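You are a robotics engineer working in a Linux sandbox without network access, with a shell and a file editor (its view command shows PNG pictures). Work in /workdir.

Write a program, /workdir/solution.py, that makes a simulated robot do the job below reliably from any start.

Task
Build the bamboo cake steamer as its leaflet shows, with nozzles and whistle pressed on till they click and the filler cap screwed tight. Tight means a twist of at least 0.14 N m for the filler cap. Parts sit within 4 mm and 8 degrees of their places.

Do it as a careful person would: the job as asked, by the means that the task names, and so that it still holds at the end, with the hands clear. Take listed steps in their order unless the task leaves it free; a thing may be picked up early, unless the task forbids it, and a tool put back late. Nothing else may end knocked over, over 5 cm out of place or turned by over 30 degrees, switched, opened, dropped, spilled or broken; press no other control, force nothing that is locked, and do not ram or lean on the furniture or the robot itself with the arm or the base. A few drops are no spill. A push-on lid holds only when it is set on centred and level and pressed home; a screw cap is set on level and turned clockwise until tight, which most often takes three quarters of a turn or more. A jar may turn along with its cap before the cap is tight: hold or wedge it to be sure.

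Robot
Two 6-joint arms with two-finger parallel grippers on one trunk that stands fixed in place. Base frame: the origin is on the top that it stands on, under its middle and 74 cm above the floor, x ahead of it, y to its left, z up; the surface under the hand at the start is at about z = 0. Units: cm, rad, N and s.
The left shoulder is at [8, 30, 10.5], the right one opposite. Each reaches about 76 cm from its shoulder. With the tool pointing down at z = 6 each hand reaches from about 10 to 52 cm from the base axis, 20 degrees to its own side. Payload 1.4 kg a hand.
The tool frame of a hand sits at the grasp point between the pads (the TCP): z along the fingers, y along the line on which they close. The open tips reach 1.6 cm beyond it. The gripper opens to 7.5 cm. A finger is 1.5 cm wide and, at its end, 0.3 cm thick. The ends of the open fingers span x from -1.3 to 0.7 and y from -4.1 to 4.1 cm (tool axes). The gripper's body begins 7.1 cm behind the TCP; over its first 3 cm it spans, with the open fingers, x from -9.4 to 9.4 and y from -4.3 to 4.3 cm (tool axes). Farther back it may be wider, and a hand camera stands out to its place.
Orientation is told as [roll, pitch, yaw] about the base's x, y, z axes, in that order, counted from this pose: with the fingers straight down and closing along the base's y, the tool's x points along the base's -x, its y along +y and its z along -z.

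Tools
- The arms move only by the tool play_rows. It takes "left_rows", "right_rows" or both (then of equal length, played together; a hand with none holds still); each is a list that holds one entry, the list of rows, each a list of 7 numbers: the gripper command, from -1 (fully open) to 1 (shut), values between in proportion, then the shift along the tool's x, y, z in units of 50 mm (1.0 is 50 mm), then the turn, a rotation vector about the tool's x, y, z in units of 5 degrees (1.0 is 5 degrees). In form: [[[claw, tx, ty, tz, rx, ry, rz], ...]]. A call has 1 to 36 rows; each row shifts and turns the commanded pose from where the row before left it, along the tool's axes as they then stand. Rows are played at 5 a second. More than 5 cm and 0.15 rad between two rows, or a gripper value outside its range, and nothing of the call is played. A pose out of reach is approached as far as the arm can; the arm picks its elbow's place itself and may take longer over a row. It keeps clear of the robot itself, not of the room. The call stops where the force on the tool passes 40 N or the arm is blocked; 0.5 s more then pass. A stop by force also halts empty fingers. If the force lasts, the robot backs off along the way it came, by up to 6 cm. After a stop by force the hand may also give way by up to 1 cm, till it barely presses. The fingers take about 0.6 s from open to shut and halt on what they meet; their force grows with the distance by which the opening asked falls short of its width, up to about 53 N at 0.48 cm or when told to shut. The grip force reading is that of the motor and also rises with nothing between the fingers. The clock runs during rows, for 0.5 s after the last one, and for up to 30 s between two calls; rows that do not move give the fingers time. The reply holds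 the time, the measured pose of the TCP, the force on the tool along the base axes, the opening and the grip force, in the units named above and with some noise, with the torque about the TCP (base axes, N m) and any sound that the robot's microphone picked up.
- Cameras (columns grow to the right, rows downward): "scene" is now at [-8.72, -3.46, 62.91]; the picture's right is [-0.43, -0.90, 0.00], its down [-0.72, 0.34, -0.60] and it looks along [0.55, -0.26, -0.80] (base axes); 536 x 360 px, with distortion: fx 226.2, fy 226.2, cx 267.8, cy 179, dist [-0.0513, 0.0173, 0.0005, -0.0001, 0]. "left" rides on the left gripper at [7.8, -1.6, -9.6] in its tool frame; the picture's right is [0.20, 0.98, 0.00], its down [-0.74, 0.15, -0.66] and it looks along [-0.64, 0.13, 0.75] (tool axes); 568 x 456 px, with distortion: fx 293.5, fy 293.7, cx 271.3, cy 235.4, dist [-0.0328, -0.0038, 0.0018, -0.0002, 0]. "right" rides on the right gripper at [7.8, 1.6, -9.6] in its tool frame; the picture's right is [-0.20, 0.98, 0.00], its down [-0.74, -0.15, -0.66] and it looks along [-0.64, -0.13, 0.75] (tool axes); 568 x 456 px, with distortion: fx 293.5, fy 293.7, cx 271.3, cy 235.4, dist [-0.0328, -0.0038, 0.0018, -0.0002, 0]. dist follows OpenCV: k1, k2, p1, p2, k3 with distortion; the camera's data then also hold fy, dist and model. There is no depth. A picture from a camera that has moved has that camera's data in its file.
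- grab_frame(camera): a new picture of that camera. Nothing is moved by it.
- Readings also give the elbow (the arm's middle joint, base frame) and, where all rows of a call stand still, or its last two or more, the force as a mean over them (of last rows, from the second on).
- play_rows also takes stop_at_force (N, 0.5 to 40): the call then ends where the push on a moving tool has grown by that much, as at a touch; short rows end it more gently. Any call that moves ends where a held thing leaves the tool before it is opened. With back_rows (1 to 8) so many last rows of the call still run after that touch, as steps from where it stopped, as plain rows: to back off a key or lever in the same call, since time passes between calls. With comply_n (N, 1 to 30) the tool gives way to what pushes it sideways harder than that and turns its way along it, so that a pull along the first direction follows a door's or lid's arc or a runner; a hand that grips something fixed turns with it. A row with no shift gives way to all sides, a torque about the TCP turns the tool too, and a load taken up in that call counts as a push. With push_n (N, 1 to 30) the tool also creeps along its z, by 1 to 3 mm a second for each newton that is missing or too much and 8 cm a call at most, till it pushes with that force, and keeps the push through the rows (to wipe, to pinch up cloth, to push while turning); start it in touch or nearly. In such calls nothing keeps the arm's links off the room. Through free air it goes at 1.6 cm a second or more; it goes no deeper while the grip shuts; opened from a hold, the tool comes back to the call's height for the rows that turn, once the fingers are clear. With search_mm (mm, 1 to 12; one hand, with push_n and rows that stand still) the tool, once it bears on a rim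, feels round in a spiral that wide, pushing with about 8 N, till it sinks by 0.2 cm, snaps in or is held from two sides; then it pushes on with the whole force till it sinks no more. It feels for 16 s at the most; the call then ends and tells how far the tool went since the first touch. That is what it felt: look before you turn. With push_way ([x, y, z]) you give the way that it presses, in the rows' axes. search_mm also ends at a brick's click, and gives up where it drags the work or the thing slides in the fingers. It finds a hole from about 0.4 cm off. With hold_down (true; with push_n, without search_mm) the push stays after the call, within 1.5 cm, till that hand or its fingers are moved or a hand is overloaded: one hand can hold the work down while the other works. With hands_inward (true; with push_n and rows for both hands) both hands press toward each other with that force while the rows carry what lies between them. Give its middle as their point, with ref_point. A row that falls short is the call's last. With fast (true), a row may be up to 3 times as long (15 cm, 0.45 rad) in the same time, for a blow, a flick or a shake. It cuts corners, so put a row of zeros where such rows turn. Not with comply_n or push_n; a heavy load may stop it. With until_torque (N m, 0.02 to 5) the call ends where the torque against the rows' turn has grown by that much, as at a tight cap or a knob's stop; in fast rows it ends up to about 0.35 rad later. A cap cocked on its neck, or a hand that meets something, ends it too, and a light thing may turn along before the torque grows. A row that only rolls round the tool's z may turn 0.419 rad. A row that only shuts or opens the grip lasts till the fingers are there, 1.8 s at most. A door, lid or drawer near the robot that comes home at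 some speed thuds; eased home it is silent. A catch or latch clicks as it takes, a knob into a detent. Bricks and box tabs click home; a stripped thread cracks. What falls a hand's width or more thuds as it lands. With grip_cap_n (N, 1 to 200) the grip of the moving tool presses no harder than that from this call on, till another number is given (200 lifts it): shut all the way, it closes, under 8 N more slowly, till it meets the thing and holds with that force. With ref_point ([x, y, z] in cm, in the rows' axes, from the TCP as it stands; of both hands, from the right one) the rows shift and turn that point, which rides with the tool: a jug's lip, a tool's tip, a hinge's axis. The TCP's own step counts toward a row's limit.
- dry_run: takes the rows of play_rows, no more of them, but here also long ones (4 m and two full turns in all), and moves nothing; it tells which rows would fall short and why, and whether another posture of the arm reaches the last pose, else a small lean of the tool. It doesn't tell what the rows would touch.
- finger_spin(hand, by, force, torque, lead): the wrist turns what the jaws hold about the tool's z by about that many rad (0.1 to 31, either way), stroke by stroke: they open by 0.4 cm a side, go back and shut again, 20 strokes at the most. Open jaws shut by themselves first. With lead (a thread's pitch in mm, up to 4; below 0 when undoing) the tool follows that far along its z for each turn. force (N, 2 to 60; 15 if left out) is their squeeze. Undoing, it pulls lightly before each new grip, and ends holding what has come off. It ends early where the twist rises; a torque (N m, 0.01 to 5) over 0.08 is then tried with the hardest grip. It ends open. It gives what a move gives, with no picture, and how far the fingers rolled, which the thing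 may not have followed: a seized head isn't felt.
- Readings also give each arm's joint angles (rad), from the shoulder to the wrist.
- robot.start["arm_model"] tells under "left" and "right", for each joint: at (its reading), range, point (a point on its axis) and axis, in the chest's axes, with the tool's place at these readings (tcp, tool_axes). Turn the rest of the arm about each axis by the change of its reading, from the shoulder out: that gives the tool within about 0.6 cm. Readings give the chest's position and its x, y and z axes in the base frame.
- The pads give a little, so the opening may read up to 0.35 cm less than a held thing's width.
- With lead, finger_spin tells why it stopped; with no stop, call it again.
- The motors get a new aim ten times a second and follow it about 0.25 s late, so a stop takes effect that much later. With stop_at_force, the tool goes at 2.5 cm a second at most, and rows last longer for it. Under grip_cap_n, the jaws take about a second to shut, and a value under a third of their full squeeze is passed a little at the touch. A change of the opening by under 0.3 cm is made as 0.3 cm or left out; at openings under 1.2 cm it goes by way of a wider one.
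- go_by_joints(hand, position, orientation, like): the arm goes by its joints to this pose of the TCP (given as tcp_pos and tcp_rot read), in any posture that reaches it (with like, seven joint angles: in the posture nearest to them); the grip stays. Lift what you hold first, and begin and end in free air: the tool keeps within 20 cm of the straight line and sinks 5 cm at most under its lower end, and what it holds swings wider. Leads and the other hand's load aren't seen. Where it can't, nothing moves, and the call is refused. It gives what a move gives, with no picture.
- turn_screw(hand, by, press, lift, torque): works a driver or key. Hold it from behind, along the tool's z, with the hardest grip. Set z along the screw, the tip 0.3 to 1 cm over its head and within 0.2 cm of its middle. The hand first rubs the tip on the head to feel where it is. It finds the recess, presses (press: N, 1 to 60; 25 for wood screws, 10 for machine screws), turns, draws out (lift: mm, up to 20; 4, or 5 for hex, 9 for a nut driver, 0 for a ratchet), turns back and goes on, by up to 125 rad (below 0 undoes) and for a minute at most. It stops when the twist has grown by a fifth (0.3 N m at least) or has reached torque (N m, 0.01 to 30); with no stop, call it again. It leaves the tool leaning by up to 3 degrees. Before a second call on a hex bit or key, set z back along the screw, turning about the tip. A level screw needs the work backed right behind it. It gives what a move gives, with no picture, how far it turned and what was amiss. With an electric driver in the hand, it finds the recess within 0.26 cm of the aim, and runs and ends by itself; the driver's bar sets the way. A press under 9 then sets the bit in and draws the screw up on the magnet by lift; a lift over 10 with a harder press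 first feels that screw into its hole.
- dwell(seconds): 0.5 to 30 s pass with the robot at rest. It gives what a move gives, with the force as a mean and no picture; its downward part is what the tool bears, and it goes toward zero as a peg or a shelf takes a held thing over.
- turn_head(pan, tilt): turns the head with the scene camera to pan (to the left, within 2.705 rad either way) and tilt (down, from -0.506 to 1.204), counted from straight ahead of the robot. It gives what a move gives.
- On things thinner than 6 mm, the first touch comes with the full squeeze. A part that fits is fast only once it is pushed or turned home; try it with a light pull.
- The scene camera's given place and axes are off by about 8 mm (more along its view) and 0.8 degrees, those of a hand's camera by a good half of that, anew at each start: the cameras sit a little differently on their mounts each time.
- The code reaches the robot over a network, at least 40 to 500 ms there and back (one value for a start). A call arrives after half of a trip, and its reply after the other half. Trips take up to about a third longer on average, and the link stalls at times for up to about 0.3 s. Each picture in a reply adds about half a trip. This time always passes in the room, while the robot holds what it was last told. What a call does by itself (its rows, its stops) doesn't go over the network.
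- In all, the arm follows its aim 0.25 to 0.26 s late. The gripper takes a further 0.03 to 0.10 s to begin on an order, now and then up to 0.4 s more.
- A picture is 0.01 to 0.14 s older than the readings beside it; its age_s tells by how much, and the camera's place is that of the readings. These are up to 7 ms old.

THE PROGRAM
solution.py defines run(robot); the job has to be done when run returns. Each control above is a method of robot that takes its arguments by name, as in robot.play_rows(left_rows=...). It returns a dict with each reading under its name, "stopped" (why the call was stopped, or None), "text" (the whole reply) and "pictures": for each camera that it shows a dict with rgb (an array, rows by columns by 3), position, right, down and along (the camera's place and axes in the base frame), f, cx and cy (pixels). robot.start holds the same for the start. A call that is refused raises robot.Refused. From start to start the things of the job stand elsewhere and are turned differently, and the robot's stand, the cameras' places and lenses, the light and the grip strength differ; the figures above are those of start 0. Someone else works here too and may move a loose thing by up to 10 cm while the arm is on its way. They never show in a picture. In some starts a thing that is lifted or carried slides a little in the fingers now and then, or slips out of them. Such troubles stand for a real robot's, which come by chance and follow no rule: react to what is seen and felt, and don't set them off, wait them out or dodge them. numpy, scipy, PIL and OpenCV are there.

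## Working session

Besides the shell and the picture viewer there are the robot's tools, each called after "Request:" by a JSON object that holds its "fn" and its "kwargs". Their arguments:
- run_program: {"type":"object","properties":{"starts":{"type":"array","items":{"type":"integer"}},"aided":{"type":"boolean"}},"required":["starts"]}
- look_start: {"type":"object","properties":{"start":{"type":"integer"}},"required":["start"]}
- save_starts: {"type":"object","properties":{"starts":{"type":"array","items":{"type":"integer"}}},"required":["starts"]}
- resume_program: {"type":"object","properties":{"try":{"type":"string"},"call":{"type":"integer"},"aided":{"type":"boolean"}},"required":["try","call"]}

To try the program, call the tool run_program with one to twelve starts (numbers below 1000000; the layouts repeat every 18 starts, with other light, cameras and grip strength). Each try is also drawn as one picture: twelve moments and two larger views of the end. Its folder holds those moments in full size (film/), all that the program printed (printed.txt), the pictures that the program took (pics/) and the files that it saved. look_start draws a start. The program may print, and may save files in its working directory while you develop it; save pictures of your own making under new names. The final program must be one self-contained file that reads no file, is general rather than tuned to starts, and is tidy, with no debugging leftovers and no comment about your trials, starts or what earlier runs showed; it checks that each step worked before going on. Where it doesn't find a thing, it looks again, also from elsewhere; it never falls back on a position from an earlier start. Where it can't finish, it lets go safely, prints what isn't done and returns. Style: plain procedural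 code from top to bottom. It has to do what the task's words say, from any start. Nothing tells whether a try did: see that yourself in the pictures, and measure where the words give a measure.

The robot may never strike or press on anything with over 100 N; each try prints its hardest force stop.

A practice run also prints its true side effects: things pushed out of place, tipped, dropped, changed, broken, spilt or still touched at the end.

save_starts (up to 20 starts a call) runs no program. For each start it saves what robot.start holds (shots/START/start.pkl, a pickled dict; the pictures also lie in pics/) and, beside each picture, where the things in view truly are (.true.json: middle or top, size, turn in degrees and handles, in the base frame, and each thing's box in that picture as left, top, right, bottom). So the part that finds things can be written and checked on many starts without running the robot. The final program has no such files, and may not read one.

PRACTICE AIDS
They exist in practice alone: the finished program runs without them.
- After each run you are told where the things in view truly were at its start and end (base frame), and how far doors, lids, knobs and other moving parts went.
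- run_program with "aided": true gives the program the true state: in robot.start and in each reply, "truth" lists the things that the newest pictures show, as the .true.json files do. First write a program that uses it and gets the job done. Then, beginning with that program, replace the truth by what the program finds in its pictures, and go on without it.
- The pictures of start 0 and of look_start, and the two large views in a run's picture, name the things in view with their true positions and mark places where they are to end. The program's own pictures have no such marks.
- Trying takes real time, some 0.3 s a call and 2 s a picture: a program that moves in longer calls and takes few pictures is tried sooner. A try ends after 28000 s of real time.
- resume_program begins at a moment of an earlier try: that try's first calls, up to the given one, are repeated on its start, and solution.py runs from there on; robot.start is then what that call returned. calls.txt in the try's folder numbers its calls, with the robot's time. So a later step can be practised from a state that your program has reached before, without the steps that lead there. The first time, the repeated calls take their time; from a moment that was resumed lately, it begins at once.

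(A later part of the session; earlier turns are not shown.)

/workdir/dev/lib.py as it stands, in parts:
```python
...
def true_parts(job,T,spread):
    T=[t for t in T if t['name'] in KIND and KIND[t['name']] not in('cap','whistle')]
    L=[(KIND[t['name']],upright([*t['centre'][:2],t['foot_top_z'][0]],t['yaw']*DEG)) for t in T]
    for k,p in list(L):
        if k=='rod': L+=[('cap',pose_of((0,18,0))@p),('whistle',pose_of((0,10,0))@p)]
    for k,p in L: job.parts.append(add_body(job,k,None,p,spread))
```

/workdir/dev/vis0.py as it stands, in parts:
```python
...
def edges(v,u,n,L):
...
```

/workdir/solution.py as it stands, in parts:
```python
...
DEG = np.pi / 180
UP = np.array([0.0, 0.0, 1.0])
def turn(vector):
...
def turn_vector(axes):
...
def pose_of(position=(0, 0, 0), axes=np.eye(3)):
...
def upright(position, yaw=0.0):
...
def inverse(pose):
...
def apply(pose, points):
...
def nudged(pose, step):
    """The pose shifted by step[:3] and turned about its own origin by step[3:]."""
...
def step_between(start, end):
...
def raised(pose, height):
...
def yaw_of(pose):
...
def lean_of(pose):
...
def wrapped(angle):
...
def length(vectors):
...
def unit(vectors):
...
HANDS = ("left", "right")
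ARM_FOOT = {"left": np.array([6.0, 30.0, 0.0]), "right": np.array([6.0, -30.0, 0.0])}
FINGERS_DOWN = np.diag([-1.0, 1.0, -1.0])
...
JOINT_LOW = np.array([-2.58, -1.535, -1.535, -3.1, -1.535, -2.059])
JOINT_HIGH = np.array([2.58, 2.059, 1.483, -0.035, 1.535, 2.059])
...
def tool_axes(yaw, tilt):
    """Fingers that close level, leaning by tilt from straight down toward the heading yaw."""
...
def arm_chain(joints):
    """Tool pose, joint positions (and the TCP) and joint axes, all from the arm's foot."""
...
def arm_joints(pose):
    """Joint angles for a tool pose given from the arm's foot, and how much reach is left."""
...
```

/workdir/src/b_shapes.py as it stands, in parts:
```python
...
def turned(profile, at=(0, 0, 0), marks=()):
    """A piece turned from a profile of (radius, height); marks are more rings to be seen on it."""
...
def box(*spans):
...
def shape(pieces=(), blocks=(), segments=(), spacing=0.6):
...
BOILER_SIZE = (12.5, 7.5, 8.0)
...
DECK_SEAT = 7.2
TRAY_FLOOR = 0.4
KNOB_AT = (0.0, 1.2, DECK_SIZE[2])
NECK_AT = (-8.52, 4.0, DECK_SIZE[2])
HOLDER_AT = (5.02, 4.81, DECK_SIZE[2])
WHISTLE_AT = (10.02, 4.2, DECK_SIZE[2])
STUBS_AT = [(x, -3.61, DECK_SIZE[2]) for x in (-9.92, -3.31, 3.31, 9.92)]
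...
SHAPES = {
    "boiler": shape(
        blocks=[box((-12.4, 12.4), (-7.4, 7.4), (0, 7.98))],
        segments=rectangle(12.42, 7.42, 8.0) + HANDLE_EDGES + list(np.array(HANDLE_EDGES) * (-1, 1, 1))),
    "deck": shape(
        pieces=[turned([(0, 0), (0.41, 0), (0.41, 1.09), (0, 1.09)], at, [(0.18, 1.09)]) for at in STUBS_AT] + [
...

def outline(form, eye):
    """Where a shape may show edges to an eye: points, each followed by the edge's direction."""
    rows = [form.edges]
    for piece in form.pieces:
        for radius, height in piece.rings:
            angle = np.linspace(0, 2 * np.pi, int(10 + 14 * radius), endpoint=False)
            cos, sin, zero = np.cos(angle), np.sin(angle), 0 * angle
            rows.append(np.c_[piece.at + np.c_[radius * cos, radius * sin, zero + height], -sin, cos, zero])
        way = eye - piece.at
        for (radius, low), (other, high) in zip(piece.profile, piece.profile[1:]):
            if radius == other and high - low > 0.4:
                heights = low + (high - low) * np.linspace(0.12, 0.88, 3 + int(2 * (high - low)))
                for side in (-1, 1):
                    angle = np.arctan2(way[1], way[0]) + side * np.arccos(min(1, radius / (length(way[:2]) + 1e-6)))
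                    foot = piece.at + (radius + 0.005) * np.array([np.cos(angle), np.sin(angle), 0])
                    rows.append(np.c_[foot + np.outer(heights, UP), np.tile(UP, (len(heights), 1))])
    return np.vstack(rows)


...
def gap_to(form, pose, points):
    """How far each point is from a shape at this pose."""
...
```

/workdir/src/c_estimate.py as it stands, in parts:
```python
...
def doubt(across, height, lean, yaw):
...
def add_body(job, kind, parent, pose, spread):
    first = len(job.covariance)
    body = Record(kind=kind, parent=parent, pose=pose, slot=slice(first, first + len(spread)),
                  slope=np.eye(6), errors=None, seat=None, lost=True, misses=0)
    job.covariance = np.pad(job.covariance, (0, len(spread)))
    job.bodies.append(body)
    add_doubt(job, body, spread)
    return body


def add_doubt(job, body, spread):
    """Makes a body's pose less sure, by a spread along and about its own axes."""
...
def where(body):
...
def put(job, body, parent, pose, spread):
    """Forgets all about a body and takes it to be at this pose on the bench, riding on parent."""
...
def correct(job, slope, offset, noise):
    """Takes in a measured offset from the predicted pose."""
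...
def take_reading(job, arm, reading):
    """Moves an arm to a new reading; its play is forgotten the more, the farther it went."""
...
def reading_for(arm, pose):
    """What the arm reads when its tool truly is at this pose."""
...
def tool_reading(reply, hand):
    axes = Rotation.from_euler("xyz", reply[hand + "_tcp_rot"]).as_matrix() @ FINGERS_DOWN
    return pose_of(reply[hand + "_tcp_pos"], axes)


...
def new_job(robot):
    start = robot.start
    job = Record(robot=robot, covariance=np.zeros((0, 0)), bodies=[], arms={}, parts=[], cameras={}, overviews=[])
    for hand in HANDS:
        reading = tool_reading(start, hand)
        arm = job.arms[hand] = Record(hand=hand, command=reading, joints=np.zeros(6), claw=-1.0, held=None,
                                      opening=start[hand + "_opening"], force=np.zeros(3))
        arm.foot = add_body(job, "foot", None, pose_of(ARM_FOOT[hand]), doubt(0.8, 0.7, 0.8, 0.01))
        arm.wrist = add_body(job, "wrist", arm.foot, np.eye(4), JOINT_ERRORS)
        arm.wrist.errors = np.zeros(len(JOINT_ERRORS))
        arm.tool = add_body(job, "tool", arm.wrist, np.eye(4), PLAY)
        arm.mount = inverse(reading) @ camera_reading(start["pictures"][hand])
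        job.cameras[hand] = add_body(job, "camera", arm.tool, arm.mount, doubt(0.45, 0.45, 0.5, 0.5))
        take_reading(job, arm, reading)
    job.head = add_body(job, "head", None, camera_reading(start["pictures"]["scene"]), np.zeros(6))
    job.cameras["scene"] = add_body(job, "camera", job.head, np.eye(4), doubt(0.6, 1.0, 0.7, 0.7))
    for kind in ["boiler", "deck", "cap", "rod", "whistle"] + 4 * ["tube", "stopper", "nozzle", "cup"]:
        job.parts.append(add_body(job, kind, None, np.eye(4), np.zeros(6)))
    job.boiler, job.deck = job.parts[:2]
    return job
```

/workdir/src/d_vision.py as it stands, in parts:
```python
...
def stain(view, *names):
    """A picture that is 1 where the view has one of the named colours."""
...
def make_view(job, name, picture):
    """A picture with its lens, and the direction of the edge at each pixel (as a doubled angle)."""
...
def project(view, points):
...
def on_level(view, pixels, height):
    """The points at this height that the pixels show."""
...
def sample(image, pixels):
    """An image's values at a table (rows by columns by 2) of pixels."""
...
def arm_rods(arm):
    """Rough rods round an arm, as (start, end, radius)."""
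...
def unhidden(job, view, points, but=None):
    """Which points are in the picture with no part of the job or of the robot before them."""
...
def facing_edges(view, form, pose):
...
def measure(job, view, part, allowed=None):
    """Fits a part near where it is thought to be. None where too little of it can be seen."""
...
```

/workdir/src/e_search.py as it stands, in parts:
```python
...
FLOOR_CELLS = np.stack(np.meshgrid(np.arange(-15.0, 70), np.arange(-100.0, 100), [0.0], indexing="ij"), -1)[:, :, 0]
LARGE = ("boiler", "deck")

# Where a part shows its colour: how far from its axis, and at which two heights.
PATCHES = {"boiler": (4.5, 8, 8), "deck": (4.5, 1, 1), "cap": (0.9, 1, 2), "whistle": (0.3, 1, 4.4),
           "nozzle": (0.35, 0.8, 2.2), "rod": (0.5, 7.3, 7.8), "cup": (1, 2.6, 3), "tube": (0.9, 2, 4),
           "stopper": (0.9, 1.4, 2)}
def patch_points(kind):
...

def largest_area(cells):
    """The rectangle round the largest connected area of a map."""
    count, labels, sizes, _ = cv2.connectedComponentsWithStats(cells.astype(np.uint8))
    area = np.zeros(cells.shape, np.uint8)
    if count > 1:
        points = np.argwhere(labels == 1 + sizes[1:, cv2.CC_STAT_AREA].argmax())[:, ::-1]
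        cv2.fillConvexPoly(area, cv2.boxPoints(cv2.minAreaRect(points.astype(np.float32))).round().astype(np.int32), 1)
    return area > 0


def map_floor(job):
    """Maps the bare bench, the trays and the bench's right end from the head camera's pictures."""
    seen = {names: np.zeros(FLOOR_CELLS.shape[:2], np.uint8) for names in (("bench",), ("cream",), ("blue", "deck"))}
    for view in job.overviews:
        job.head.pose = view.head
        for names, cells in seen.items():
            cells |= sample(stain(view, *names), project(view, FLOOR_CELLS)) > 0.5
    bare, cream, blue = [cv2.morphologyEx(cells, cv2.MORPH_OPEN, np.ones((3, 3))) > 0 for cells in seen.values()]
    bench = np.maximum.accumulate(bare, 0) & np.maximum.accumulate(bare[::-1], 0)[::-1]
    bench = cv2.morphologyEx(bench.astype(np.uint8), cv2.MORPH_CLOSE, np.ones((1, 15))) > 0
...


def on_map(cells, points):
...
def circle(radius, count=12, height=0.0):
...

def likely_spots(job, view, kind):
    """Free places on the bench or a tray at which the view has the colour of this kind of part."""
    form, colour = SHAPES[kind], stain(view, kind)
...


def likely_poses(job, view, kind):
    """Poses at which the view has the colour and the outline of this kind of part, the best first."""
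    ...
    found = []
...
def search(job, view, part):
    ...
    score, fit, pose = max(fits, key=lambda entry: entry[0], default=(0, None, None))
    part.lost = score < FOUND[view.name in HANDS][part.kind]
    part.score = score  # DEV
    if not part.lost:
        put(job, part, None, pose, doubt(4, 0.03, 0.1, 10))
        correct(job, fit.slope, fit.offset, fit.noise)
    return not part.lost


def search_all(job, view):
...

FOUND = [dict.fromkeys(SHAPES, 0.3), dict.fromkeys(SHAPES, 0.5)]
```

View /workdir/v/a.png

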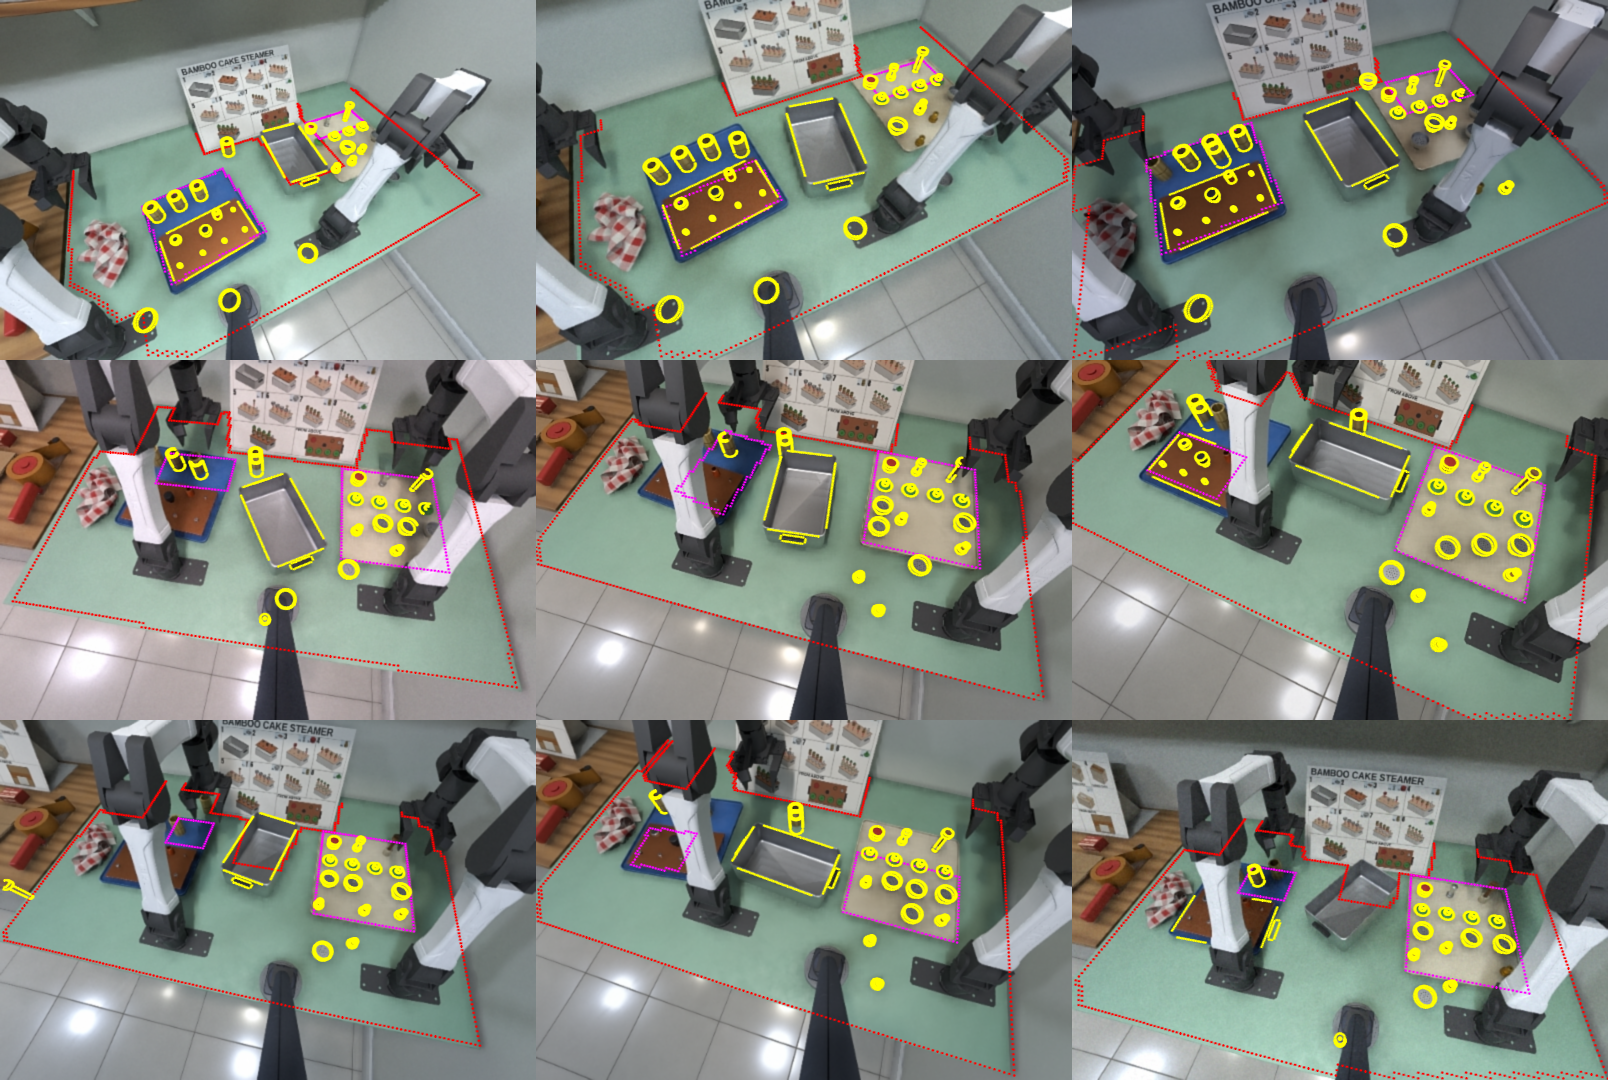

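```bash
cd /workdir && python3 - <<'E'
s=open('src/e_search.py').read()
a=s.index('def largest_area'); b=s.index('def map_floor')
s=s[:a]+'''def largest_area(cells):
    """The rectangle round the largest area of a map, which the things that stand on it may have split."""
    labels = cv2.connectedComponents(cv2.dilate(cells.astype(np.uint8), np.ones((7, 7))))[1]
    area = np.zeros(cells.shape, np.uint8)
    if cells.any():
        points = np.argwhere(cells & (labels == np.bincount(labels[cells]).argmax()))[:, ::-1]
        cv2.fillConvexPoly(area, cv2.boxPoints(cv2.minAreaRect(np.float32(points))).round().astype(np.int32), 1)
    return area > 0


'''+s[b:]
a=s.index('def likely_spots'); b=s.index('def likely_poses')
s=s[:a]+'''def standing_things(job, but=()):
    """The shapes and poses of what stands on the bench."""
    return ROBOT_FEET + [(SHAPES[part.kind], where(part)) for part in job.parts
                         if not part.lost and not any(part is other for other in but)]


def likely_spots(job, view, kind):
    """Free places on the bench or a tray at which the view has the colour of this kind of part."""
    colour, floor, patch = stain(view, kind), stain(view, "bench", "cream", "blue"), patch_points(kind)
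    stride = (2 if view.name in HANDS else 1) * (4 if kind in LARGE else 1)
    pixels = np.vstack([np.argwhere(colour[::stride, ::stride])[:, ::-1] * stride, (0, 0)])
    spots = on_level(view, pixels, PATCHES[kind][2] + TRAY_FLOOR / 2)
    spots = spots[np.unique(spots[:, :2] // (1.2 if kind in LARGE else 0.15), return_index=True, axis=0)[1]]
    spots[:, 2] = TRAY_FLOOR * on_map(job.floor.trays, spots)
    ring = circle(SHAPES[kind].radius + 1.5)
    tests = [lambda: length(spots - where(view.camera)[:3, 3]) < (45 if view.name in HANDS else 130),
             lambda: abs(spots[:, 0] - 30) < 22 if kind in LARGE else on_map(job.floor.bench, spots),
             lambda: sample(floor, project(view, spots[:, None] + ring)).mean(1) > 0.25,
             lambda: sample(colour, project(view, spots[:, None] + patch)).mean(1) > 0.6,
             lambda: np.min([gap_to(*thing, spots + UP) for thing in standing_things(job)], 0) > 0.8,
             lambda: unhidden(job, view, spots + UP * PATCHES[kind][2])]
    for test in tests:
        if len(spots):
            spots = spots[test()]
    return spots


'''+s[b:]
s=s.replace('''FOUND = [dict.fromkeys(SHAPES, 0.3), dict.fromkeys(SHAPES, 0.5)]


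''','')
s=s.replace("score < FOUND[view.name in HANDS][part.kind]","score < GOOD_MATCH[part.kind] + 0.08 * (view.name in HANDS)")
s=s.replace('''# Where a part shows''','''GOOD_MATCH = {"boiler": 0.65, "deck": 0.48, "cap": 0.5, "whistle": 0.34, "nozzle": 0.4, "rod": 0.4, "cup": 0.47,
              "tube": 0.56, "stopper": 0.45}

# Where a part shows''').replace('LARGE = ("boiler", "deck")\n\n','LARGE = ("boiler", "deck")\n')
s+='''def follow(job, view, part):
    """Brings a part's pose up to date from a view. True if it is there, None if the view cannot tell."""
    fit = measure(job, view, part)
    if fit is None:
        return None
    enough = GOOD_MATCH[part.kind] - 0.03
    if view.name in HANDS and (fit.score < enough or fit.surprise > 30):
        before = job.covariance.copy()
        add_doubt(job, part, drift(part))
        again = measure(job, view, part)
        if again and again.score > max(enough, fit.score - 0.02) and again.share > 0.45:
            fit = again
        else:
            job.covariance = before
    if fit.score > enough and fit.surprise < 45:
        correct(job, fit.slope, fit.offset, fit.noise)
        part.misses = 0
        return True
    return False if fit.share > 0.6 and fit.score < enough else None


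def drift(part):
    """How far a part may have slid or been nudged since it was last seen."""
    size = max(SHAPES[part.kind].radius, 3)
    if part.parent is None:
        return doubt(0.6, 0.03, 0.3, 3)
    return doubt(0.35, 0.35, 20 / size, 3)


def look(job, name):
    """Takes a picture, follows the parts in it and searches it for the lost ones. Gives those that were seen."""
    view = make_view(job, name, job.robot.grab_frame(camera=name)["pictures"][name])
    eye = where(view.camera)[:3, 3]
    for part in job.parts:
        part.seen = None
    for part in sorted(job.parts, key=lambda part: length(where(part)[:3, 3] - eye) / SHAPES[part.kind].radius):
        distance = length(where(part)[:3, 3] - eye)
        if not part.lost and (distance < 42 or name == "scene"):
            part.seen = follow(job, view, part)
            part.misses += part.seen is False and distance < 30
            part.lost = part.misses > 1 and part.parent is None
    if name == "scene":
        job.overviews = job.overviews[:3] + [view]
        map_floor(job)
    search_all(job, view)
    return view


'''
s=s.replace("    if not part.lost:\n        put(","    part.seen = not part.lost\n    if part.seen:\n        put(").replace("    return not part.lost\n","    return part.seen\n")
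open('src/e_search.py','w').write(s)
s=open('src/b_shapes.py').read()
s=s.replace('''

def outline(form''','''ARM_BASE = Record(pieces=[turned([(0, 0), (5, 0), (5, 15), (0, 15)])], blocks=[box((-4.5, 4.5), (-11, 11), (0, 1))])
HEAD_POLE = shape([turned([(0, 0), (5.5, 0), (5.5, 5), (0, 5)]), turned([(0, 0), (3.5, 0), (3.5, 60), (0, 60)])])
ROBOT_FEET = [(HEAD_POLE, np.eye(4))] + [(ARM_BASE, pose_of(foot)) for foot in ARM_FOOT.values()]


def outline(form''')
open('src/b_shapes.py','w').write(s)
s=open('src/c_estimate.py').read()
s=s.replace("lost=True, misses=0)","lost=True, seen=None, misses=0)")
s=s.replace("overviews=[])","overviews=[],\n                 chance=np.random.default_rng(0))")
open('src/c_estimate.py','w').write(s)
E
cat > src/f_motion.py <<'E'
# ---------------------------------------------------------------- moving the arms

FULL_OPENING = 7.5
TOO_HARD = 60


class Setback(Exception):
    """A step did not work out and has to be tried anew."""


def note(job, reply):
    for arm in job.arms.values():
        take_reading(job, arm, tool_reading(reply, arm.hand))
        arm.opening = reply[arm.hand + "_opening"]
        arm.force = np.array(reply.get(arm.hand + "_mean force", reply[arm.hand + "_force"]))
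    return reply


def play(job, arm, commands, **options):
    """Takes an arm through commanded poses, one a row, and gives the last reply."""
    rows = []
    for pose in commands:
        step = step_between(np.eye(4), inverse(arm.command) @ pose)
        rows.append([float(value) for value in (arm.claw, *step[:3] / 5, *step[3:] / (5 * DEG))])
        arm.command = pose
    for first in range(0, len(rows), 36):
        reply = note(job, job.robot.play_rows(**{arm.hand + "_rows": [rows[first:first + 36]]}, **options))
        if reply["stopped"]:
            arm.command = arm.reading
            break
    return reply


def set_opening(job, arm, opening, **options):
    arm.claw = 1 - 2 * min(opening, FULL_OPENING) / FULL_OPENING
    return play(job, arm, [arm.command] * 3, **options)


def shift(job, arm, goal, pace=1.2, rest=1, **options):
    """Moves the tool straight to a true pose, allowing for how far it now trails its command."""
    step = step_between(arm.reading, reading_for(arm, goal))
    count = int(max(length(step[:3]) / pace, length(step[3:]) / 0.08)) + 1
    commands = [nudged(arm.command, step * (i + 1) / count) for i in range(count)]
    return play(job, arm, commands + commands[-1:] * rest, **options)


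def true_joints(arm, poses):
    return arm_joints(inverse(arm.foot.pose) @ poses)


def strain(arm, poses):
    """0 for poses that the arm reaches with ease, over TOO_HARD for those that it does not reach."""
    joints, reach = true_joints(arm, poses)
    joints = joints - arm.wrist.errors[:6]
    room = np.minimum(joints - JOINT_LOW, JOINT_HIGH - joints).min(-1)
    return TOO_HARD * (np.clip((0.15 - room) / 0.12, 0, 9) ** 4 + np.clip((3 - reach) / 2.4, 0, 9) ** 4)


def hand_balls(arm, opening):
    """Balls (x, y, z, radius) that cover the fingers, the gripper and its camera."""
    finger = np.array([(0.2, 0.1, 1.1, 0.45), (-0.6, 0.1, 0.6, 0.45), (0.2, 0.2, -0.6, 0.55), (-2, 0.1, -1, 0.55),
                       (0, 0.7, -2.8, 0.8), (-3.8, 0.2, -3, 0.7), (-0.3, 1.3, -5.2, 1.3), (-5.5, 0.6, -5.5, 1.2)])
    body = [(x, y, -8, 1.8) for x in (-0.3, -4, -7.8) for y in (-3, 0, 3)]
    body += [(-4.4, 0, -12, 4), (-4.4, 0, -16.6, 4.5), (4, arm.mount[1, 3] / 2, -13, 1.5)]
    camera = np.r_[arm.mount[:3, 3] - arm.mount[:3, 2], 2.2]
    return np.vstack([(finger + (0, opening / 2, 0, 0)) * (1, side, 1, 1) for side in (-1, 1)] + [body, camera])


def load_balls(part):
    form = SHAPES[part.kind]
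    if part.kind in LARGE:
        rim = form.edges[::5, :3]
        points, radius = np.vstack([rim, rim * (1, 1, 0), rim[::2] * (0.5, 0.5, 0)]), 0.2
    else:
        points, radius = np.outer(np.linspace(0.6 * form.radius, form.height - 1, 3), UP), form.radius
    return np.c_[apply(part.pose, points), np.full(len(points), radius)]


def gap_to_rod(points, start, end):
    along = np.clip(np.sum((points - start) * (end - start), -1) / np.sum((end - start) ** 2, -1), 0, 1)
    return length(points - start - along[..., None] * (end - start))


def crowding(job, arm, poses, balls, margin, but=()):
    """For each tool pose, how much nearer than the margin the arm comes to the things about it."""
    links = apply(arm.foot.pose, arm_chain(true_joints(arm, poses)[0])[1])
    points = np.concatenate([apply(poses, balls[:, :3]), links[..., 2:4, :]], -2)
    radii = np.r_[balls[:, 3], 5, 4.5]
    x, y, z = np.moveaxis(points, -1, 0)
    gaps = [gap_to(form, pose, points) for form, pose in standing_things(job, but)]
    gaps += [z, y - job.floor.right - 1.5, job.floor.back + 0.3 * z - x]
    for other in job.arms.values():
        if other is not arm:
            gaps += [gap_to_rod(points, start, end) - radius for start, end, radius in arm_rods(other)]
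    gaps = [np.min(gap - radii, -1) for gap in gaps]
    own = gap_to_rod(points[..., :-2, :], links[..., 1:2, :], links[..., 2:3, :]) - 5.5
    gaps.append(np.min(own - radii[:-2], -1))
    return np.sum(np.clip(margin - np.array(gaps), 0, None) ** 2, 0)


def ways_up(arm, pose):
    """Joint angles for poses ever higher above this one, drawn in and tilted as far as the reach asks."""
    out = unit((pose[:3, 3] - arm.foot.pose[:3, 3]) * (1, 1, 0))
    ease = np.arange(12.0)
    ways = [true_joints(arm, pose)[0]]
    for height in (3, 6, 10, 14, 19):
        poses = pose_of(pose[:3, 3] + height * UP - np.outer(0.7 * ease, out),
                        turn(np.outer(4 * DEG * ease, np.cross(out, UP))) @ pose[:3, :3])
        ways.append(true_joints(arm, poses[np.argmin(strain(arm, poses) + 0.3 * ease)])[0])
    return ways


def route(job, arm, goal):
    """Joint angles, closely spaced, along a short way to the goal that keeps clear of everything."""
    start = where(arm.tool)
    hand = hand_balls(arm, arm.opening if arm.held else FULL_OPENING)
    balls = np.vstack([hand, load_balls(arm.held)]) if arm.held else hand
    ups, downs = ways_up(arm, start), ways_up(arm, goal)

    def cost(first, last, count):
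        joints = np.linspace(first, last, count, axis=-2)
        poses = arm.foot.pose @ arm_chain(joints)[0]
        steps = np.diff(poses[..., :3, 3], axis=-2)
        way = length(steps).sum(-1) + 6 * length(last - first)
        near = crowding(job, arm, poses, balls, 3, [arm.held]).mean(-1)
        low = np.sum(np.clip(11 - poses[..., 1:, 2, 3], 0, None) * length(steps[..., :2]), -1)
        return way * (1 + 2 * near) + 0.25 * low

    ups, downs = np.array(ups), np.array(downs)
    costs = cost(ups[0], ups, 7)[:, None] + cost(ups[:, None], downs, 22) + cost(downs, downs[0], 7)
    up, down = np.unravel_index(costs.argmin(), costs.shape)
    corners = [ups[0], ups[up], downs[down], downs[0]]
    return np.vstack([np.linspace(first, last, 60) for first, last in zip(corners, corners[1:])])


def travel(job, arm, goal, opening=None, pace=3.5):
    """Moves the tool through free air to a true pose."""
    joints = route(job, arm, goal)
    poses = arm.foot.pose @ arm_chain(joints)[0]
    turns = length(turn_vector(poses[1:, :3, :3] @ np.swapaxes(poses[:-1, :3, :3], 1, 2)))
    effort = np.r_[0, np.cumsum(np.maximum(length(np.diff(poses[:, :3, 3], axis=0)), 30 * turns) / pace)]
    count = int(effort[-1]) + 3
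    speeds = np.minimum(np.minimum(np.arange(count) + 1, count - np.arange(count)), 3)
    marks = np.cumsum(speeds) / speeds.sum() * effort[-1]
    joints = np.transpose([np.interp(marks, effort, angles) for angles in joints.T])
    commands = [reading_for(arm, pose) for pose in arm.foot.pose @ arm_chain(joints)[0]]
    if length(step_between(arm.command, arm.reading) * (1, 1, 1, 20, 20, 20)) > 0.5:
        arm.command = arm.reading
    if opening is not None:
        arm.claw = 1 - 2 * opening / FULL_OPENING
    reply = play(job, arm, commands + commands[-1:])
    if reply["stopped"]:
        raise Setback("the arm was stopped on its way")
    if length(arm.command[:3, 3] - arm.reading[:3, 3]) > 1.2:
        raise Setback("the arm fell short of its goal")


def rest_pose(arm, swing):
    return pose_of(arm.foot.pose[:3, 3] + (34 * np.cos(swing), 34 * np.sin(swing), 27), tool_axes(swing, 35 * DEG))


def park(job, arm, swing=None):
    """Takes an empty hand up and away from the work."""
    if swing is None:
        swing = 80 * DEG if arm.hand == "left" else -85 * DEG if job.floor.right < -76 else 0.0
    goal = rest_pose(arm, swing)
    if length(goal[:3, 3] - where(arm.tool)[:3, 3]) > 5:
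        travel(job, arm, goal, FULL_OPENING)


def make_room(job, arm):
    for other in job.arms.values():
        if other is not arm:
            park(job, other)


YAWS = np.arange(-180, 180, 10) * DEG


def heading_to(arm, point):
    way = point - arm.foot.pose[:3, 3]
    return np.arctan2(way[..., 1], way[..., 0])


def awkwardness(job, arm, poses, opening, but=(), margin=1.3, aside=0.0):
    """How badly tool poses suit the arm and the things about them; best are those turned by aside from the arm."""
    twist = wrapped(yaw_of(poses) - heading_to(arm, poses[..., :3, 3]) - aside)
    return strain(arm, poses) + twist**2 + 12 * crowding(job, arm, poses, hand_balls(arm, opening), margin, but)


def look_at(job, arm, point, aside=0.0, height=13.0, back=8.0, margin=4.0):
    """Looks at a point with a hand's camera, from as near to the wished place as the arm gets."""
    yaws, tilts, backs, heights = [grid.ravel() for grid in np.meshgrid(
        heading_to(arm, point) + aside * np.array([0, 0.5, 1]) + [[-0.5], [0], [0.5]],
        np.array([5, 15, 25, 35]) * DEG, back + np.array([-6, 0, 6, 14, 22]), height + np.array([0, 4]))]
    headings = np.c_[np.cos(yaws), np.sin(yaws), 0 * yaws]
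    poses = pose_of(point - backs[:, None] * headings + np.outer(heights, UP), tool_axes(yaws, tilts))
    sight = unit(apply(inverse(poses @ arm.mount), point)[:, 0])
    costs = awkwardness(job, arm, poses, FULL_OPENING, (), margin, aside) + 0.1 * abs(backs - back) + 0.1 * heights
    travel(job, arm, poses[np.argmin(costs + 25 * (1 - sight[:, 2]))], FULL_OPENING)
    return look(job, arm.hand)


E
cat > src/g_handling.py <<'E'
# ---------------------------------------------------------------- handling the parts

PAD = np.array([0.0, 0.0, 0.9])
TILTS = np.arange(10, 41, 5) * DEG

# At which height a part is held, how wide it is there, and how deep it goes onto or into its seat.
HANDLING = {
    "boiler": Record(height=6.0, width=0.18, depth=0.0),
    "deck": Record(height=3.1, width=2.7, depth=0.8),
    "whistle": Record(height=4.1, width=2.06, depth=0.9),
    "cap": Record(height=1.7, width=3.84, depth=1.0),
    "nozzle": Record(height=2.25, width=1.58, depth=1.1),
    "rod": Record(height=7.4, width=2.66, depth=2.85),
    "cup": Record(height=2.3, width=4.7, depth=1.6),
    "tube": Record(height=4.9, width=3.88, depth=1.2),
    "stopper": Record(height=2.6, width=1.48, depth=1.05),
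}


def grips(kind, foot, yaws, tilts):
    """Tool poses that hold a round part which stands with its foot here."""
    axes = tool_axes(*np.broadcast_arrays(yaws, tilts))
    return pose_of(foot + UP * HANDLING[kind].height - axes @ PAD, axes)


def open_for(kind):
    return min(HANDLING[kind].width + 2.6, FULL_OPENING)


def before(grip):
    """Where the hand stops for a last look on its way to a grip."""
    yaw = yaw_of(grip)
    return pose_of(np.stack([-2 * np.cos(yaw), -2 * np.sin(yaw), 3.8 + 0 * yaw], -1)) @ grip


def holds(part):
    """All the ways to hold a part, as tool poses in the part's frame, by tilt and yaw."""
    if part.kind == "boiler":
        walls = [grips("boiler", np.array([0, side * (BOILER_SIZE[1] - 0.09), 0]), np.array([0, np.pi]), TILTS[:4, None])
                 for side in (-1, 1)]
        return np.concatenate(walls, 1)
    return grips(part.kind, np.array(KNOB_AT) * (1, 1, 0) * (part.kind == "deck"), YAWS, TILTS[:, None])


def taking_costs(job, arm, part):
    poses = where(part) @ holds(part)
    costs = sum(awkwardness(job, arm, pose, open_for(part.kind), [part]) for pose in (poses, before(poses)))
    tilts = np.arccos(-poses[..., 2, 2])
    return costs / 2 + strain(arm, raised(poses, 3)) + ((tilts - 18 * DEG) / (12 * DEG)) ** 2


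def setting_costs(job, arm, part, poses):
    """How badly these tool poses suit for setting a part down."""
    rule = HANDLING[part.kind]
    return awkwardness(job, arm, poses, rule.width + 1, [part]) + strain(arm, raised(poses, rule.depth + 1.8))


def plan_carry(job, part, place):
    """The best arm and grip for bringing a part to a place: (cost, arm, tool pose in the part's frame)."""
    plans = []
    for arm in job.arms.values():
        setting = setting_costs(job, arm, part, place @ holds(part))
        if part.kind not in LARGE:
            setting = setting.min(1, keepdims=True)
        costs = taking_costs(job, arm, part) + setting + 2 * (arm is not job.busy)
        costs = costs + part.troubles * job.chance.uniform(0, 1.5, costs.shape[1])
        plans.append((costs.min(), arm, holds(part).reshape(-1, 4, 4)[costs.argmin()]))
    return min(plans, key=lambda plan: plan[0])


def check_hold(arm):
    if abs(arm.opening - HANDLING[arm.held.kind].width + 0.1) > 0.5:
        raise Setback(f"the {arm.held.kind} is not in the fingers")


def take(job, arm, part, hold):
    """Picks a part up, after a look at it from close by."""
    job.busy = arm
    make_room(job, arm)
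    travel(job, arm, before(where(part) @ hold), open_for(part.kind))
    planned = where(part)
    look(job, arm.hand)
    if not part.seen or length(where(part)[:3, 3] - planned[:3, 3]) > 1.5:
        part.lost = not part.seen
        raise Setback(f"the {part.kind} is not where it was")
    grip = where(part) @ hold
    if length(where(part)[:3, 3] - planned[:3, 3]) > 0.5:
        shift(job, arm, before(grip))
    shift(job, arm, grip)
    if length(where(arm.tool)[:3, 3] - grip[:3, 3]) > 0.15 and length(arm.force) < 6:
        shift(job, arm, grip)
    if length(where(arm.tool)[:3, 3] - grip[:3, 3]) > 0.4:
        shift(job, arm, before(grip))
        raise Setback(f"the fingers did not get round the {part.kind}")
    set_opening(job, arm, 0)
    pose = inverse(where(arm.tool)) @ where(part)
    pose[1, 3] -= (pose @ hold)[1, 3]
    put(job, part, arm.tool, where(arm.tool) @ pose, doubt(0.1, 0.06, 1.5, 1.5))
    arm.held = part
    check_hold(arm)
    shift(job, arm, raised(where(arm.tool), 3.2))
    check_hold(arm)


def carrying(part, place, height=0.0):
    """The tool pose with which the held part is this high over a place."""
    return raised(place, height) @ inverse(part.pose)


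def line_up(job, arm, seat):
    """Brings the held part to just above its seat, by pictures of both. Gives the seat, turned to suit the hand."""
    part = arm.held
    depth = HANDLING[part.kind].depth * (seat.base is not None)
    spins = upright((0, 0, 0), np.zeros(1) if part.kind in LARGE else YAWS)
    costs = setting_costs(job, arm, part, carrying(part, where(seat.base) @ seat.pose @ spins))
    local = seat.pose @ spins[costs.argmin()]
    travel(job, arm, carrying(part, where(seat.base) @ local, depth + 1.8), pace=2 if part.kind in LARGE else 3)
    for _ in range(4):
        check_hold(arm)
        look(job, arm.hand)
        goal = carrying(part, where(seat.base) @ local, depth + 0.6)
        miss = step_between(where(part), goal @ part.pose)
        if length(miss[:3]) < 0.25 and length(miss[3:]) * SHAPES[part.kind].radius < 0.25:
            return where(seat.base) @ local
        shift(job, arm, goal)
    raise Setback(f"the {part.kind} could not be lined up")


def lower(job, arm, place, depth):
    """Lowers the held part till it touches. Gives how high above its place it then is."""
    part = arm.held
    for height in (0.4, 0.3, 0.25):
        shift(job, arm, carrying(part, place, depth + height))
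        if length((where(part) - place)[:2, 3]) < 0.04:
            break
    shift(job, arm, carrying(part, place, -0.5), pace=0.25, rest=0, stop_at_force=4)
    return (where(part) - place)[2, 3]


def press(job, arm, force, **options):
    """Presses straight down and eases off again."""
    down = [float(value) for value in -where(arm.tool)[2, :3]]
    reply = play(job, arm, [arm.command] * 10, push_n=force, push_way=down, **options)
    arm.command = raised(arm.reading, -max(reply[arm.hand + "_force"][2], 0) / 20)
    play(job, arm, [arm.reading] * 3)
    return reply


def let_go(job, arm, base):
    """Opens the fingers a little, draws back and looks at the part that was set down."""
    part = arm.held
    put(job, part, base, where(part), doubt(0.15, 0.15, 8 / max(SHAPES[part.kind].radius, 3), 1))
    arm.held = None
    set_opening(job, arm, HANDLING[part.kind].width + 1)
    shift(job, arm, raised(where(arm.tool), 3))
    look(job, arm.hand)


E
cat > src/h_job.py <<'E'
# ---------------------------------------------------------------- the job

CUP_SEAT, TUBE_SEAT, STOPPER_SEAT = 1.5, 3.4, 8.55

# The leaflet's steps after the deck, with each part's place on the deck.
STEPS = ([("whistle", WHISTLE_AT), ("cap", NECK_AT)] + [("nozzle", at) for at in STUBS_AT] + [("rod", HOLDER_AT)]
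         + [(kind, at + height * UP) for kind, height in (("cup", CUP_SEAT), ("tube", TUBE_SEAT), ("stopper", STOPPER_SEAT))
            for at in STUBS_AT])

# How far from an arm's foot each kind of part is set on the deck with ease.
EASY_REACH = {"whistle": 48, "cap": 43, "nozzle": 48, "rod": 44, "cup": 48, "tube": 46, "stopper": 42}


def nearest_arm(job, point):
    return min(job.arms.values(), key=lambda arm: length(point - arm.foot.pose[:3, 3]))


def middle_of(job, *kinds):
    return np.mean([where(part)[:3, 3] for part in job.parts if part.kind in kinds and not part.lost], 0)


def get_bearings(job):
    """Finds the parts from above, then has each hand look at them from several sides to learn its arm's errors."""
    start = job.robot.start["pictures"]
    for hand in HANDS:
        measure_fingers(job, make_view(job, hand, start[hand]))
    job.overviews.append(make_view(job, "scene", start["scene"]))
    map_floor(job)
    for arm in job.arms.values():
        park(job, arm, arm.joints[0] if arm.hand == "left" else min(arm.joints[0], 0))
    park(job, job.arms["left"])
    park(job, job.arms["right"], 0.0)
    look(job, "scene")
    if any(part.lost for part in job.parts):
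        park(job, job.arms["right"], 55 * DEG)
        look(job, "scene")
    for kinds in (("deck",), ("stopper", "cup")):
        point = middle_of(job, *kinds)
        arm = job.busy = job.arms["left" if "deck" in kinds else "right"]
        make_room(job, arm)
        for aside, height in ((0, 15), (0.7, 12), (-0.7, 12)):
            look_at(job, arm, point, aside, height)
        set_opening(job, arm, 2.5)
        measure_fingers(job, look(job, arm.hand))
    map_floor(job)


def reach_cost(job, poses):
    """How hard the arms would find it to build on a deck at these poses."""
    cost = 0
    for kind, at in STEPS:
        foot = nearest_arm(job, middle_of(job, kind, "stopper" if kind == "whistle" else kind)).foot.pose[:3, 3]
        spans = length((apply(poses, np.array(at))[..., 0, :] - foot)[..., :2])
        cost = cost + np.minimum((np.clip(spans - EASY_REACH[kind], 0, None) / 4) ** 2, 4 if kind == "tube" else 9)
        cost = cost + (np.clip(22 - spans, 0, None) / 4) ** 2
    return cost


def boiler_places(job):
    """Free places for the boiler, the handiest first, with their costs."""
    now = where(job.boiler)
    free = job.floor.bare | (gap_to(SHAPES["boiler"], now, FLOOR_CELLS + UP) < 9) & ~job.floor.trays
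    free &= FLOOR_CELLS[..., 0] < job.floor.back - 3
    for form, pose in standing_things(job, [job.boiler]):
        free &= gap_to(form, pose, FLOOR_CELLS + UP) > 1.5
    room = cv2.distanceTransform(free.astype(np.uint8), cv2.DIST_L2, 5)
    spots = FLOOR_CELLS[(room > 8) & (FLOOR_CELLS[..., 0] > 12)]
    poses = upright(spots[:, None], YAWS).reshape(-1, 4, 4)
    poses = poses[on_map(room, apply(poses, SHAPES["boiler"].edges[::3, :3] * 1.1)).min(1) > 1.5]
    costs = reach_cost(job, poses) + 0.05 * length(poses[:, :3, 3] - now[:3, 3]) + 3
    poses = np.concatenate([poses, now @ upright((0, 0, 0), np.array([0, np.pi]))])
    costs = np.r_[costs, reach_cost(job, poses[-2:])]
    return poses[np.argsort(costs)], np.sort(costs)


def station_boiler(job):
    """Stands the boiler where the arms can build on it."""
    boiler = job.boiler
    for place in boiler_places(job)[0][:40]:
        if abs(wrapped(yaw_of(place) - yaw_of(boiler.pose))) > np.pi / 2:
            boiler.pose = boiler.pose @ upright((0, 0, 0), np.pi)
        if np.allclose(place, boiler.pose, atol=0.01):
            return
        cost, arm, hold = plan_carry(job, boiler, place)
        if cost < 20:
            take(job, arm, boiler, hold)
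            place = line_up(job, arm, Record(base=None, pose=place))
            lower(job, arm, place, 0)
            let_go(job, arm, None)
            return


def fit(job, seat):
    place = where(seat.base) @ seat.pose
    loose = [part for part in job.parts if part.kind == seat.kind and not part.lost and part.seat is None]
    (cost, arm, hold), part = min([(plan_carry(job, part, place), part) for part in loose], key=lambda plan: plan[0][0])
    if cost > TOO_HARD:
        raise Setback("out of reach")
    take(job, arm, part, hold)
    place = line_up(job, arm, seat)
    lower(job, arm, place, HANDLING[part.kind].depth)
    if part.kind in ("whistle", "nozzle"):
        press(job, arm, 28)
    add_doubt(job, job.boiler, doubt(0.1, 0.005, 0.01, 0.5))
    let_go(job, arm, seat.base)
    part.seat, seat.part = seat, part


def build(job):
    for seat in job.seats:
        for _ in range(3):
            if seat.part is None:
                try:
                    fit(job, seat)
                except Setback as setback:
                    print(setback)
                    if job.busy.held:
                        return


def run(robot):
    job = new_job(robot)
    job.seats = [Record(kind="deck", base=job.boiler, pose=pose_of(UP * DECK_SEAT), part=None)]
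    job.seats += [Record(kind=kind, base=job.deck, pose=pose_of(at), part=None) for kind, at in STEPS]
    get_bearings(job)
    station_boiler(job)
    build(job)
E
sed -i 's/seen=None, misses=0)/seen=None, misses=0, troubles=0)/' src/c_estimate.py
cat > dev/trace.py <<'E'


# ================= DEV TRACE (not part of the final program)
import pickle as _pk, time as _tm, traceback as _tb, copy as _cp
np.set_printoptions(precision=2, suppress=True, linewidth=250)
cv2.setNumThreads(1)
_S = Record(n=0, out=None, job=None, truth=None, log=[], depth=0, fits=[], clock=0)
_KIND = {'steamer boiler':'boiler','steam deck':'deck','sieve cup':'cup','bamboo tube':'tube','tube stopper':'stopper','push rod':'rod','steam nozzle':'nozzle','filler cap':'cap','steam whistle':'whistle'}
def say(*a): print(' '*_S.depth + ' '.join(map(str, a)), file=_S.out, flush=True)
def _p(T): return '(%.2f %.2f %.2f y%.0f l%.1f)' % (*T[:3,3], yaw_of(T)/DEG, min(lean_of(T), np.pi-lean_of(T))/DEG if 0 else lean_of(T)/DEG)
class _Robot:
    def __init__(s, r): s._r = r; s.start = r.start; s.Refused = r.Refused
    def __getattr__(s, name):
        def call(**k):
            _S.n += 1
            try: r = getattr(s._r, name)(**k)
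            except Exception as e:
                say('#%d %s REFUSED %s' % (_S.n, name, e)); _S.log.append((name, k, str(e))); raise
            _S.truth = r.get('truth', _S.truth); _S.clock = r.get('clock', _S.clock)
            q = dict(r); q['pictures'] = {c: {a: b for a, b in p.items() if a != 'rgb'} for c, p in (r.get('pictures') or {}).items()}
            _S.log.append((name, k, q))
            if name != 'grab_frame':
                h = k.get('hand') or ('left' if 'left_rows' in k else 'right'); rows = k.get(h+'_rows', [[]])[0]
                extra = {a: b for a, b in r.items() if a not in _S.keys and 'mean force' not in a and 'allow' not in a and a != 'truth'}
                say('#%d t%.0f %s %s n%d %s' % (_S.n, _S.clock, name[:4], h[0], len(rows), {a: b for a, b in k.items() if 'rows' not in a and a != 'push_way'} or ''), r.get(h+'_tcp_pos'),
                    'F', r.get(h+'_force'), 'M', r.get(h+'_moment'), 'o', r.get(h+'_opening'), 'g', r.get(h+'_grip_force'), (r['stopped'] or '')[:110], extra or '')
            return r
        return call
def _wrap(name, pre=None, post=None):
    if name not in globals(): return
    f = globals()[name]
    def g(*a, **k):
        if pre: pre(*a, **k)
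        _S.depth += bool(pre)
        try: r = f(*a, **k)
        except Setback as e:
            if not hasattr(e, 'told'): e.told = 1; say('SETBACK', e)
            raise
        finally: _S.depth -= bool(pre)
        if post: post(r, *a, **k)
        return r
    globals()[name] = g
def _ck(job):
    r, job.robot = job.robot, None; o, job.overviews = job.overviews, []
    _pk.dump(job, open('ck_%d.pkl' % _S.n, 'wb')); job.robot = r; job.overviews = o
def _id(job, part): return part.kind[:3] + str([p is part for p in job.parts].index(True))
def _looked(view, job, name, *a, **k):
    say('#%d LOOK %s' % (_S.n, name), ' '.join(_S.fits), 'lost:', [_id(job, p) for p in job.parts if p.lost]); _S.fits = []
    pts = [project(view, apply(where(p), facing_edges(view, SHAPES[p.kind], where(p))[:, :3])).astype(np.float16) for p in job.parts if not p.lost and (name == 'scene' or length(where(p)[:3,3]-where(view.camera)[:3,3]) < 40)]
    _pk.dump(pts, open('ov_%03d.pkl' % _S.n, 'wb'))
    if _S.truth:
        out = []
        for t in _S.truth if isinstance(_S.truth, list) else _S.truth['things']:
            k = _KIND.get(t['name']); c = [p for p in job.parts if p.kind == k and not p.lost]
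            if not c: continue
            mid = lambda p: apply(where(p), UP*SHAPES[k].height/2)[0]
            p = min(c, key=lambda p: length(mid(p)-t['centre']))
            if p.parent is not None or k == 'boiler': out.append('%s d%s z%s T%s' % (_id(job, p), mid(p)-t['centre'], t['foot_top_z'], t['tilt']))
        say('   truth', '; '.join(out))
def _played(r, job, arm, *a, **k):
    d = step_between(arm.command, arm.reading)
    say('     trail', d[:3], d[3:]/DEG, 'tool', _p(where(arm.tool)), 'held ' + _p(where(arm.held)) if arm.held else '')
_wrap('new_job', post=lambda r, *a: setattr(_S, 'job', r))
_wrap('measure', post=lambda m, job, view, part, allowed=None: m and allowed is None and _S.fits.append('%s:%d/%d' % (_id(job, part), 100*m.score, m.surprise)))
_wrap('search', post=lambda r, job, view, part, *a: _S.fits.append('%s%s:%d' % ('+' if r else '?', _id(job, part), 100*getattr(part, 'score', 0)) + (_p(where(part)) if r else '')))
_wrap('look', post=_looked)
_wrap('play', post=_played)
_wrap('fit', pre=lambda job, seat, *a: (say('==== FIT', seat.kind, seat.pose[:3,3], 'call', _S.n, 'cpu %.0f' % _tm.process_time()), _ck(job)))
_wrap('station_boiler', pre=lambda job: (say('==== BOILER', _p(job.boiler.pose), 'call', _S.n, 'cpu %.0f' % _tm.process_time()), _ck(job)))
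_wrap('take', pre=lambda job, arm, part, hold, *a: say('TAKE', arm.hand, _id(job, part), _p(where(part)), 'grip', _p(where(part) @ hold)))
_wrap('plan_carry', post=lambda r, job, part, place, *a: say('plan', _id(job, part), '%.1f' % r[0], r[1].hand, _p(place)))
_wrap('line_up', pre=lambda *a: say('LINE UP'), post=lambda r, *a: say('place', _p(r)))
_wrap('lower', pre=lambda *a: say('LOWER'), post=lambda r, *a: say('lowered %.2f' % r))
_wrap('press', pre=lambda *a, **k: say('PRESS'))
_wrap('let_go', pre=lambda job, arm, *a: (setattr(_S, 'last', arm.held), say('LET GO')), post=lambda r, *a: say('rel', _p(_S.last.pose)))
_run = run
def run(robot):
    _S.out = open('out.txt', 'w'); _S.keys = set(robot.start) | {'stopped', 'text', 'pictures'}
    t = _tm.time()
    try:
        if RESUME:
            job = _S.job = _pk.load(open(RESUME, 'rb')); job.robot = _Robot(robot); _S.n = int(RESUME.split('_')[-1][:-4]); resumed(job)
        else: _run(_Robot(robot))
    except Exception:
        say(_tb.format_exc()); print(_tb.format_exc()[-500:])
    _pk.dump(_S.log, open('log.pkl', 'wb')); _ck(_S.job)
    st = dict(robot.start); st['pictures'] = {c: {a: b for a, b in p.items() if a != 'rgb'} for c, p in (st.get('pictures') or {}).items()}; _pk.dump(st, open('start.pkl', 'wb'))
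    say('END calls %d clock %.0f real %.0f cpu %.0f' % (_S.n, _S.clock, _tm.time()-t, _tm.process_time()))
RESUME = None
E
cat > build.sh <<'E'
#!/bin/sh
# ./build.sh -> final ; ./build.sh dev [extra.py] -> with trace
cd /workdir
if [ "$1" = dev ]; then cat src/*.py dev/trace.py $2 > solution.py; else cat src/*.py | grep -v '# DEV' > solution.py; fi
python3 -m py_compile solution.py && rm -rf __pycache__
E
chmod +x build.sh; ./build.sh dev
cat > dev/fake.py <<'E'
# kinematic stand-in to shake out coding errors: no pictures, truth-initialised
import sys,pickle,json,os,time
os.chdir('/tmp'); exec(compile(open('/workdir/solution.py').read(),'/workdir/solution.py','exec'))
i=int(sys.argv[1]); st=pickle.load(open(f'/workdir/shots/{i}/start.pkl','rb'))
class Fake:
    start=st
    class Refused(Exception): pass
    P={h:tool_reading(st,h) for h in HANDS}; O={h:7.5 for h in HANDS}
    def play_rows(s,**k):
        for h in HANDS:
            for r in k.get(h+'_rows',[[]])[0]:
                r=np.array(r); assert length(r[1:4])<=1 and length(r[4:])*5*DEG<=.15,r
                s.P[h]=s.P[h]@pose_of(r[1:4]*5,turn(r[4:]*5*DEG)); s.O[h]=3.75*(1-r[0]) or s.w
        d=dict(stopped=None,text='')
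        for h in HANDS: d.update({h+'_tcp_pos':s.P[h][:3,3].round(2).tolist(),h+'_tcp_rot':Rotation.from_matrix(s.P[h][:3,:3]@FINGERS_DOWN).as_euler('xyz'),h+'_opening':s.O[h],h+'_force':[0,0,0],h+'_moment':[0,0,0]})
        return d
rb=Fake()
def look(job,name,*a,**k):
    if job.boiler.lost:
        T=json.load(open(f'/workdir/shots/{i}/pics/000_scene.true.json'))['things']
        L=[(_KIND[t['name']],upright([*t['centre'][:2],t['foot_top_z'][0]],t['yaw']*DEG)) for t in T if t['name'] in _KIND]
        r=[p for k,p in L if k=='rod'][0]; L+=[('cap',pose_of((0,18,0))@r),('whistle',pose_of((0,10,0))@r)]+[('nozzle',pose_of((-26,y,0))@r) for y in (0,5,10)]
        for k,p in L: put(job,[q for q in job.parts if q.kind==k and q.lost][0],None,p,doubt(.1,.1,1,1))
    for p in job.parts: p.seen=True
def measure_fingers(*a): pass
_t=take
def take(job,arm,part,*a): rb.w=HANDLING[part.kind].width; return _t(job,arm,part,*a)
run(rb)
E
python3 dev/fake.py 1; grep -E "====|TAKE|plan|END|SETB|place" /tmp/out.txt | head -70
```

```text
ine 110, in arm_chain
    axes = axes @ turn(np.multiply.outer(joints[..., i], JOINT_AXES[i]))
                  ~~~~^^^^^^^^^^^^^^^^^^^^^^^^^^^^^^^^^^^^^^^^^^^^^^^^^^
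  File "/workdir/solution.py", line 21, in turn
    return Rotation.from_rotvec(vector).as_matrix()
           ~~~~~~~~~~~~~~~~~~~~^^^^^^^^
  File "scipy/spatial/transform/_rotation.pyx", line 1280, in scipy.spatial.transform._rotation.Rotation.from_rotvec
ValueError: Expected `rot_vec` to have shape (3,) or (N, 3), got (6, 7, 3)

END calls 0 clock 0 real 0 cpu 1
```

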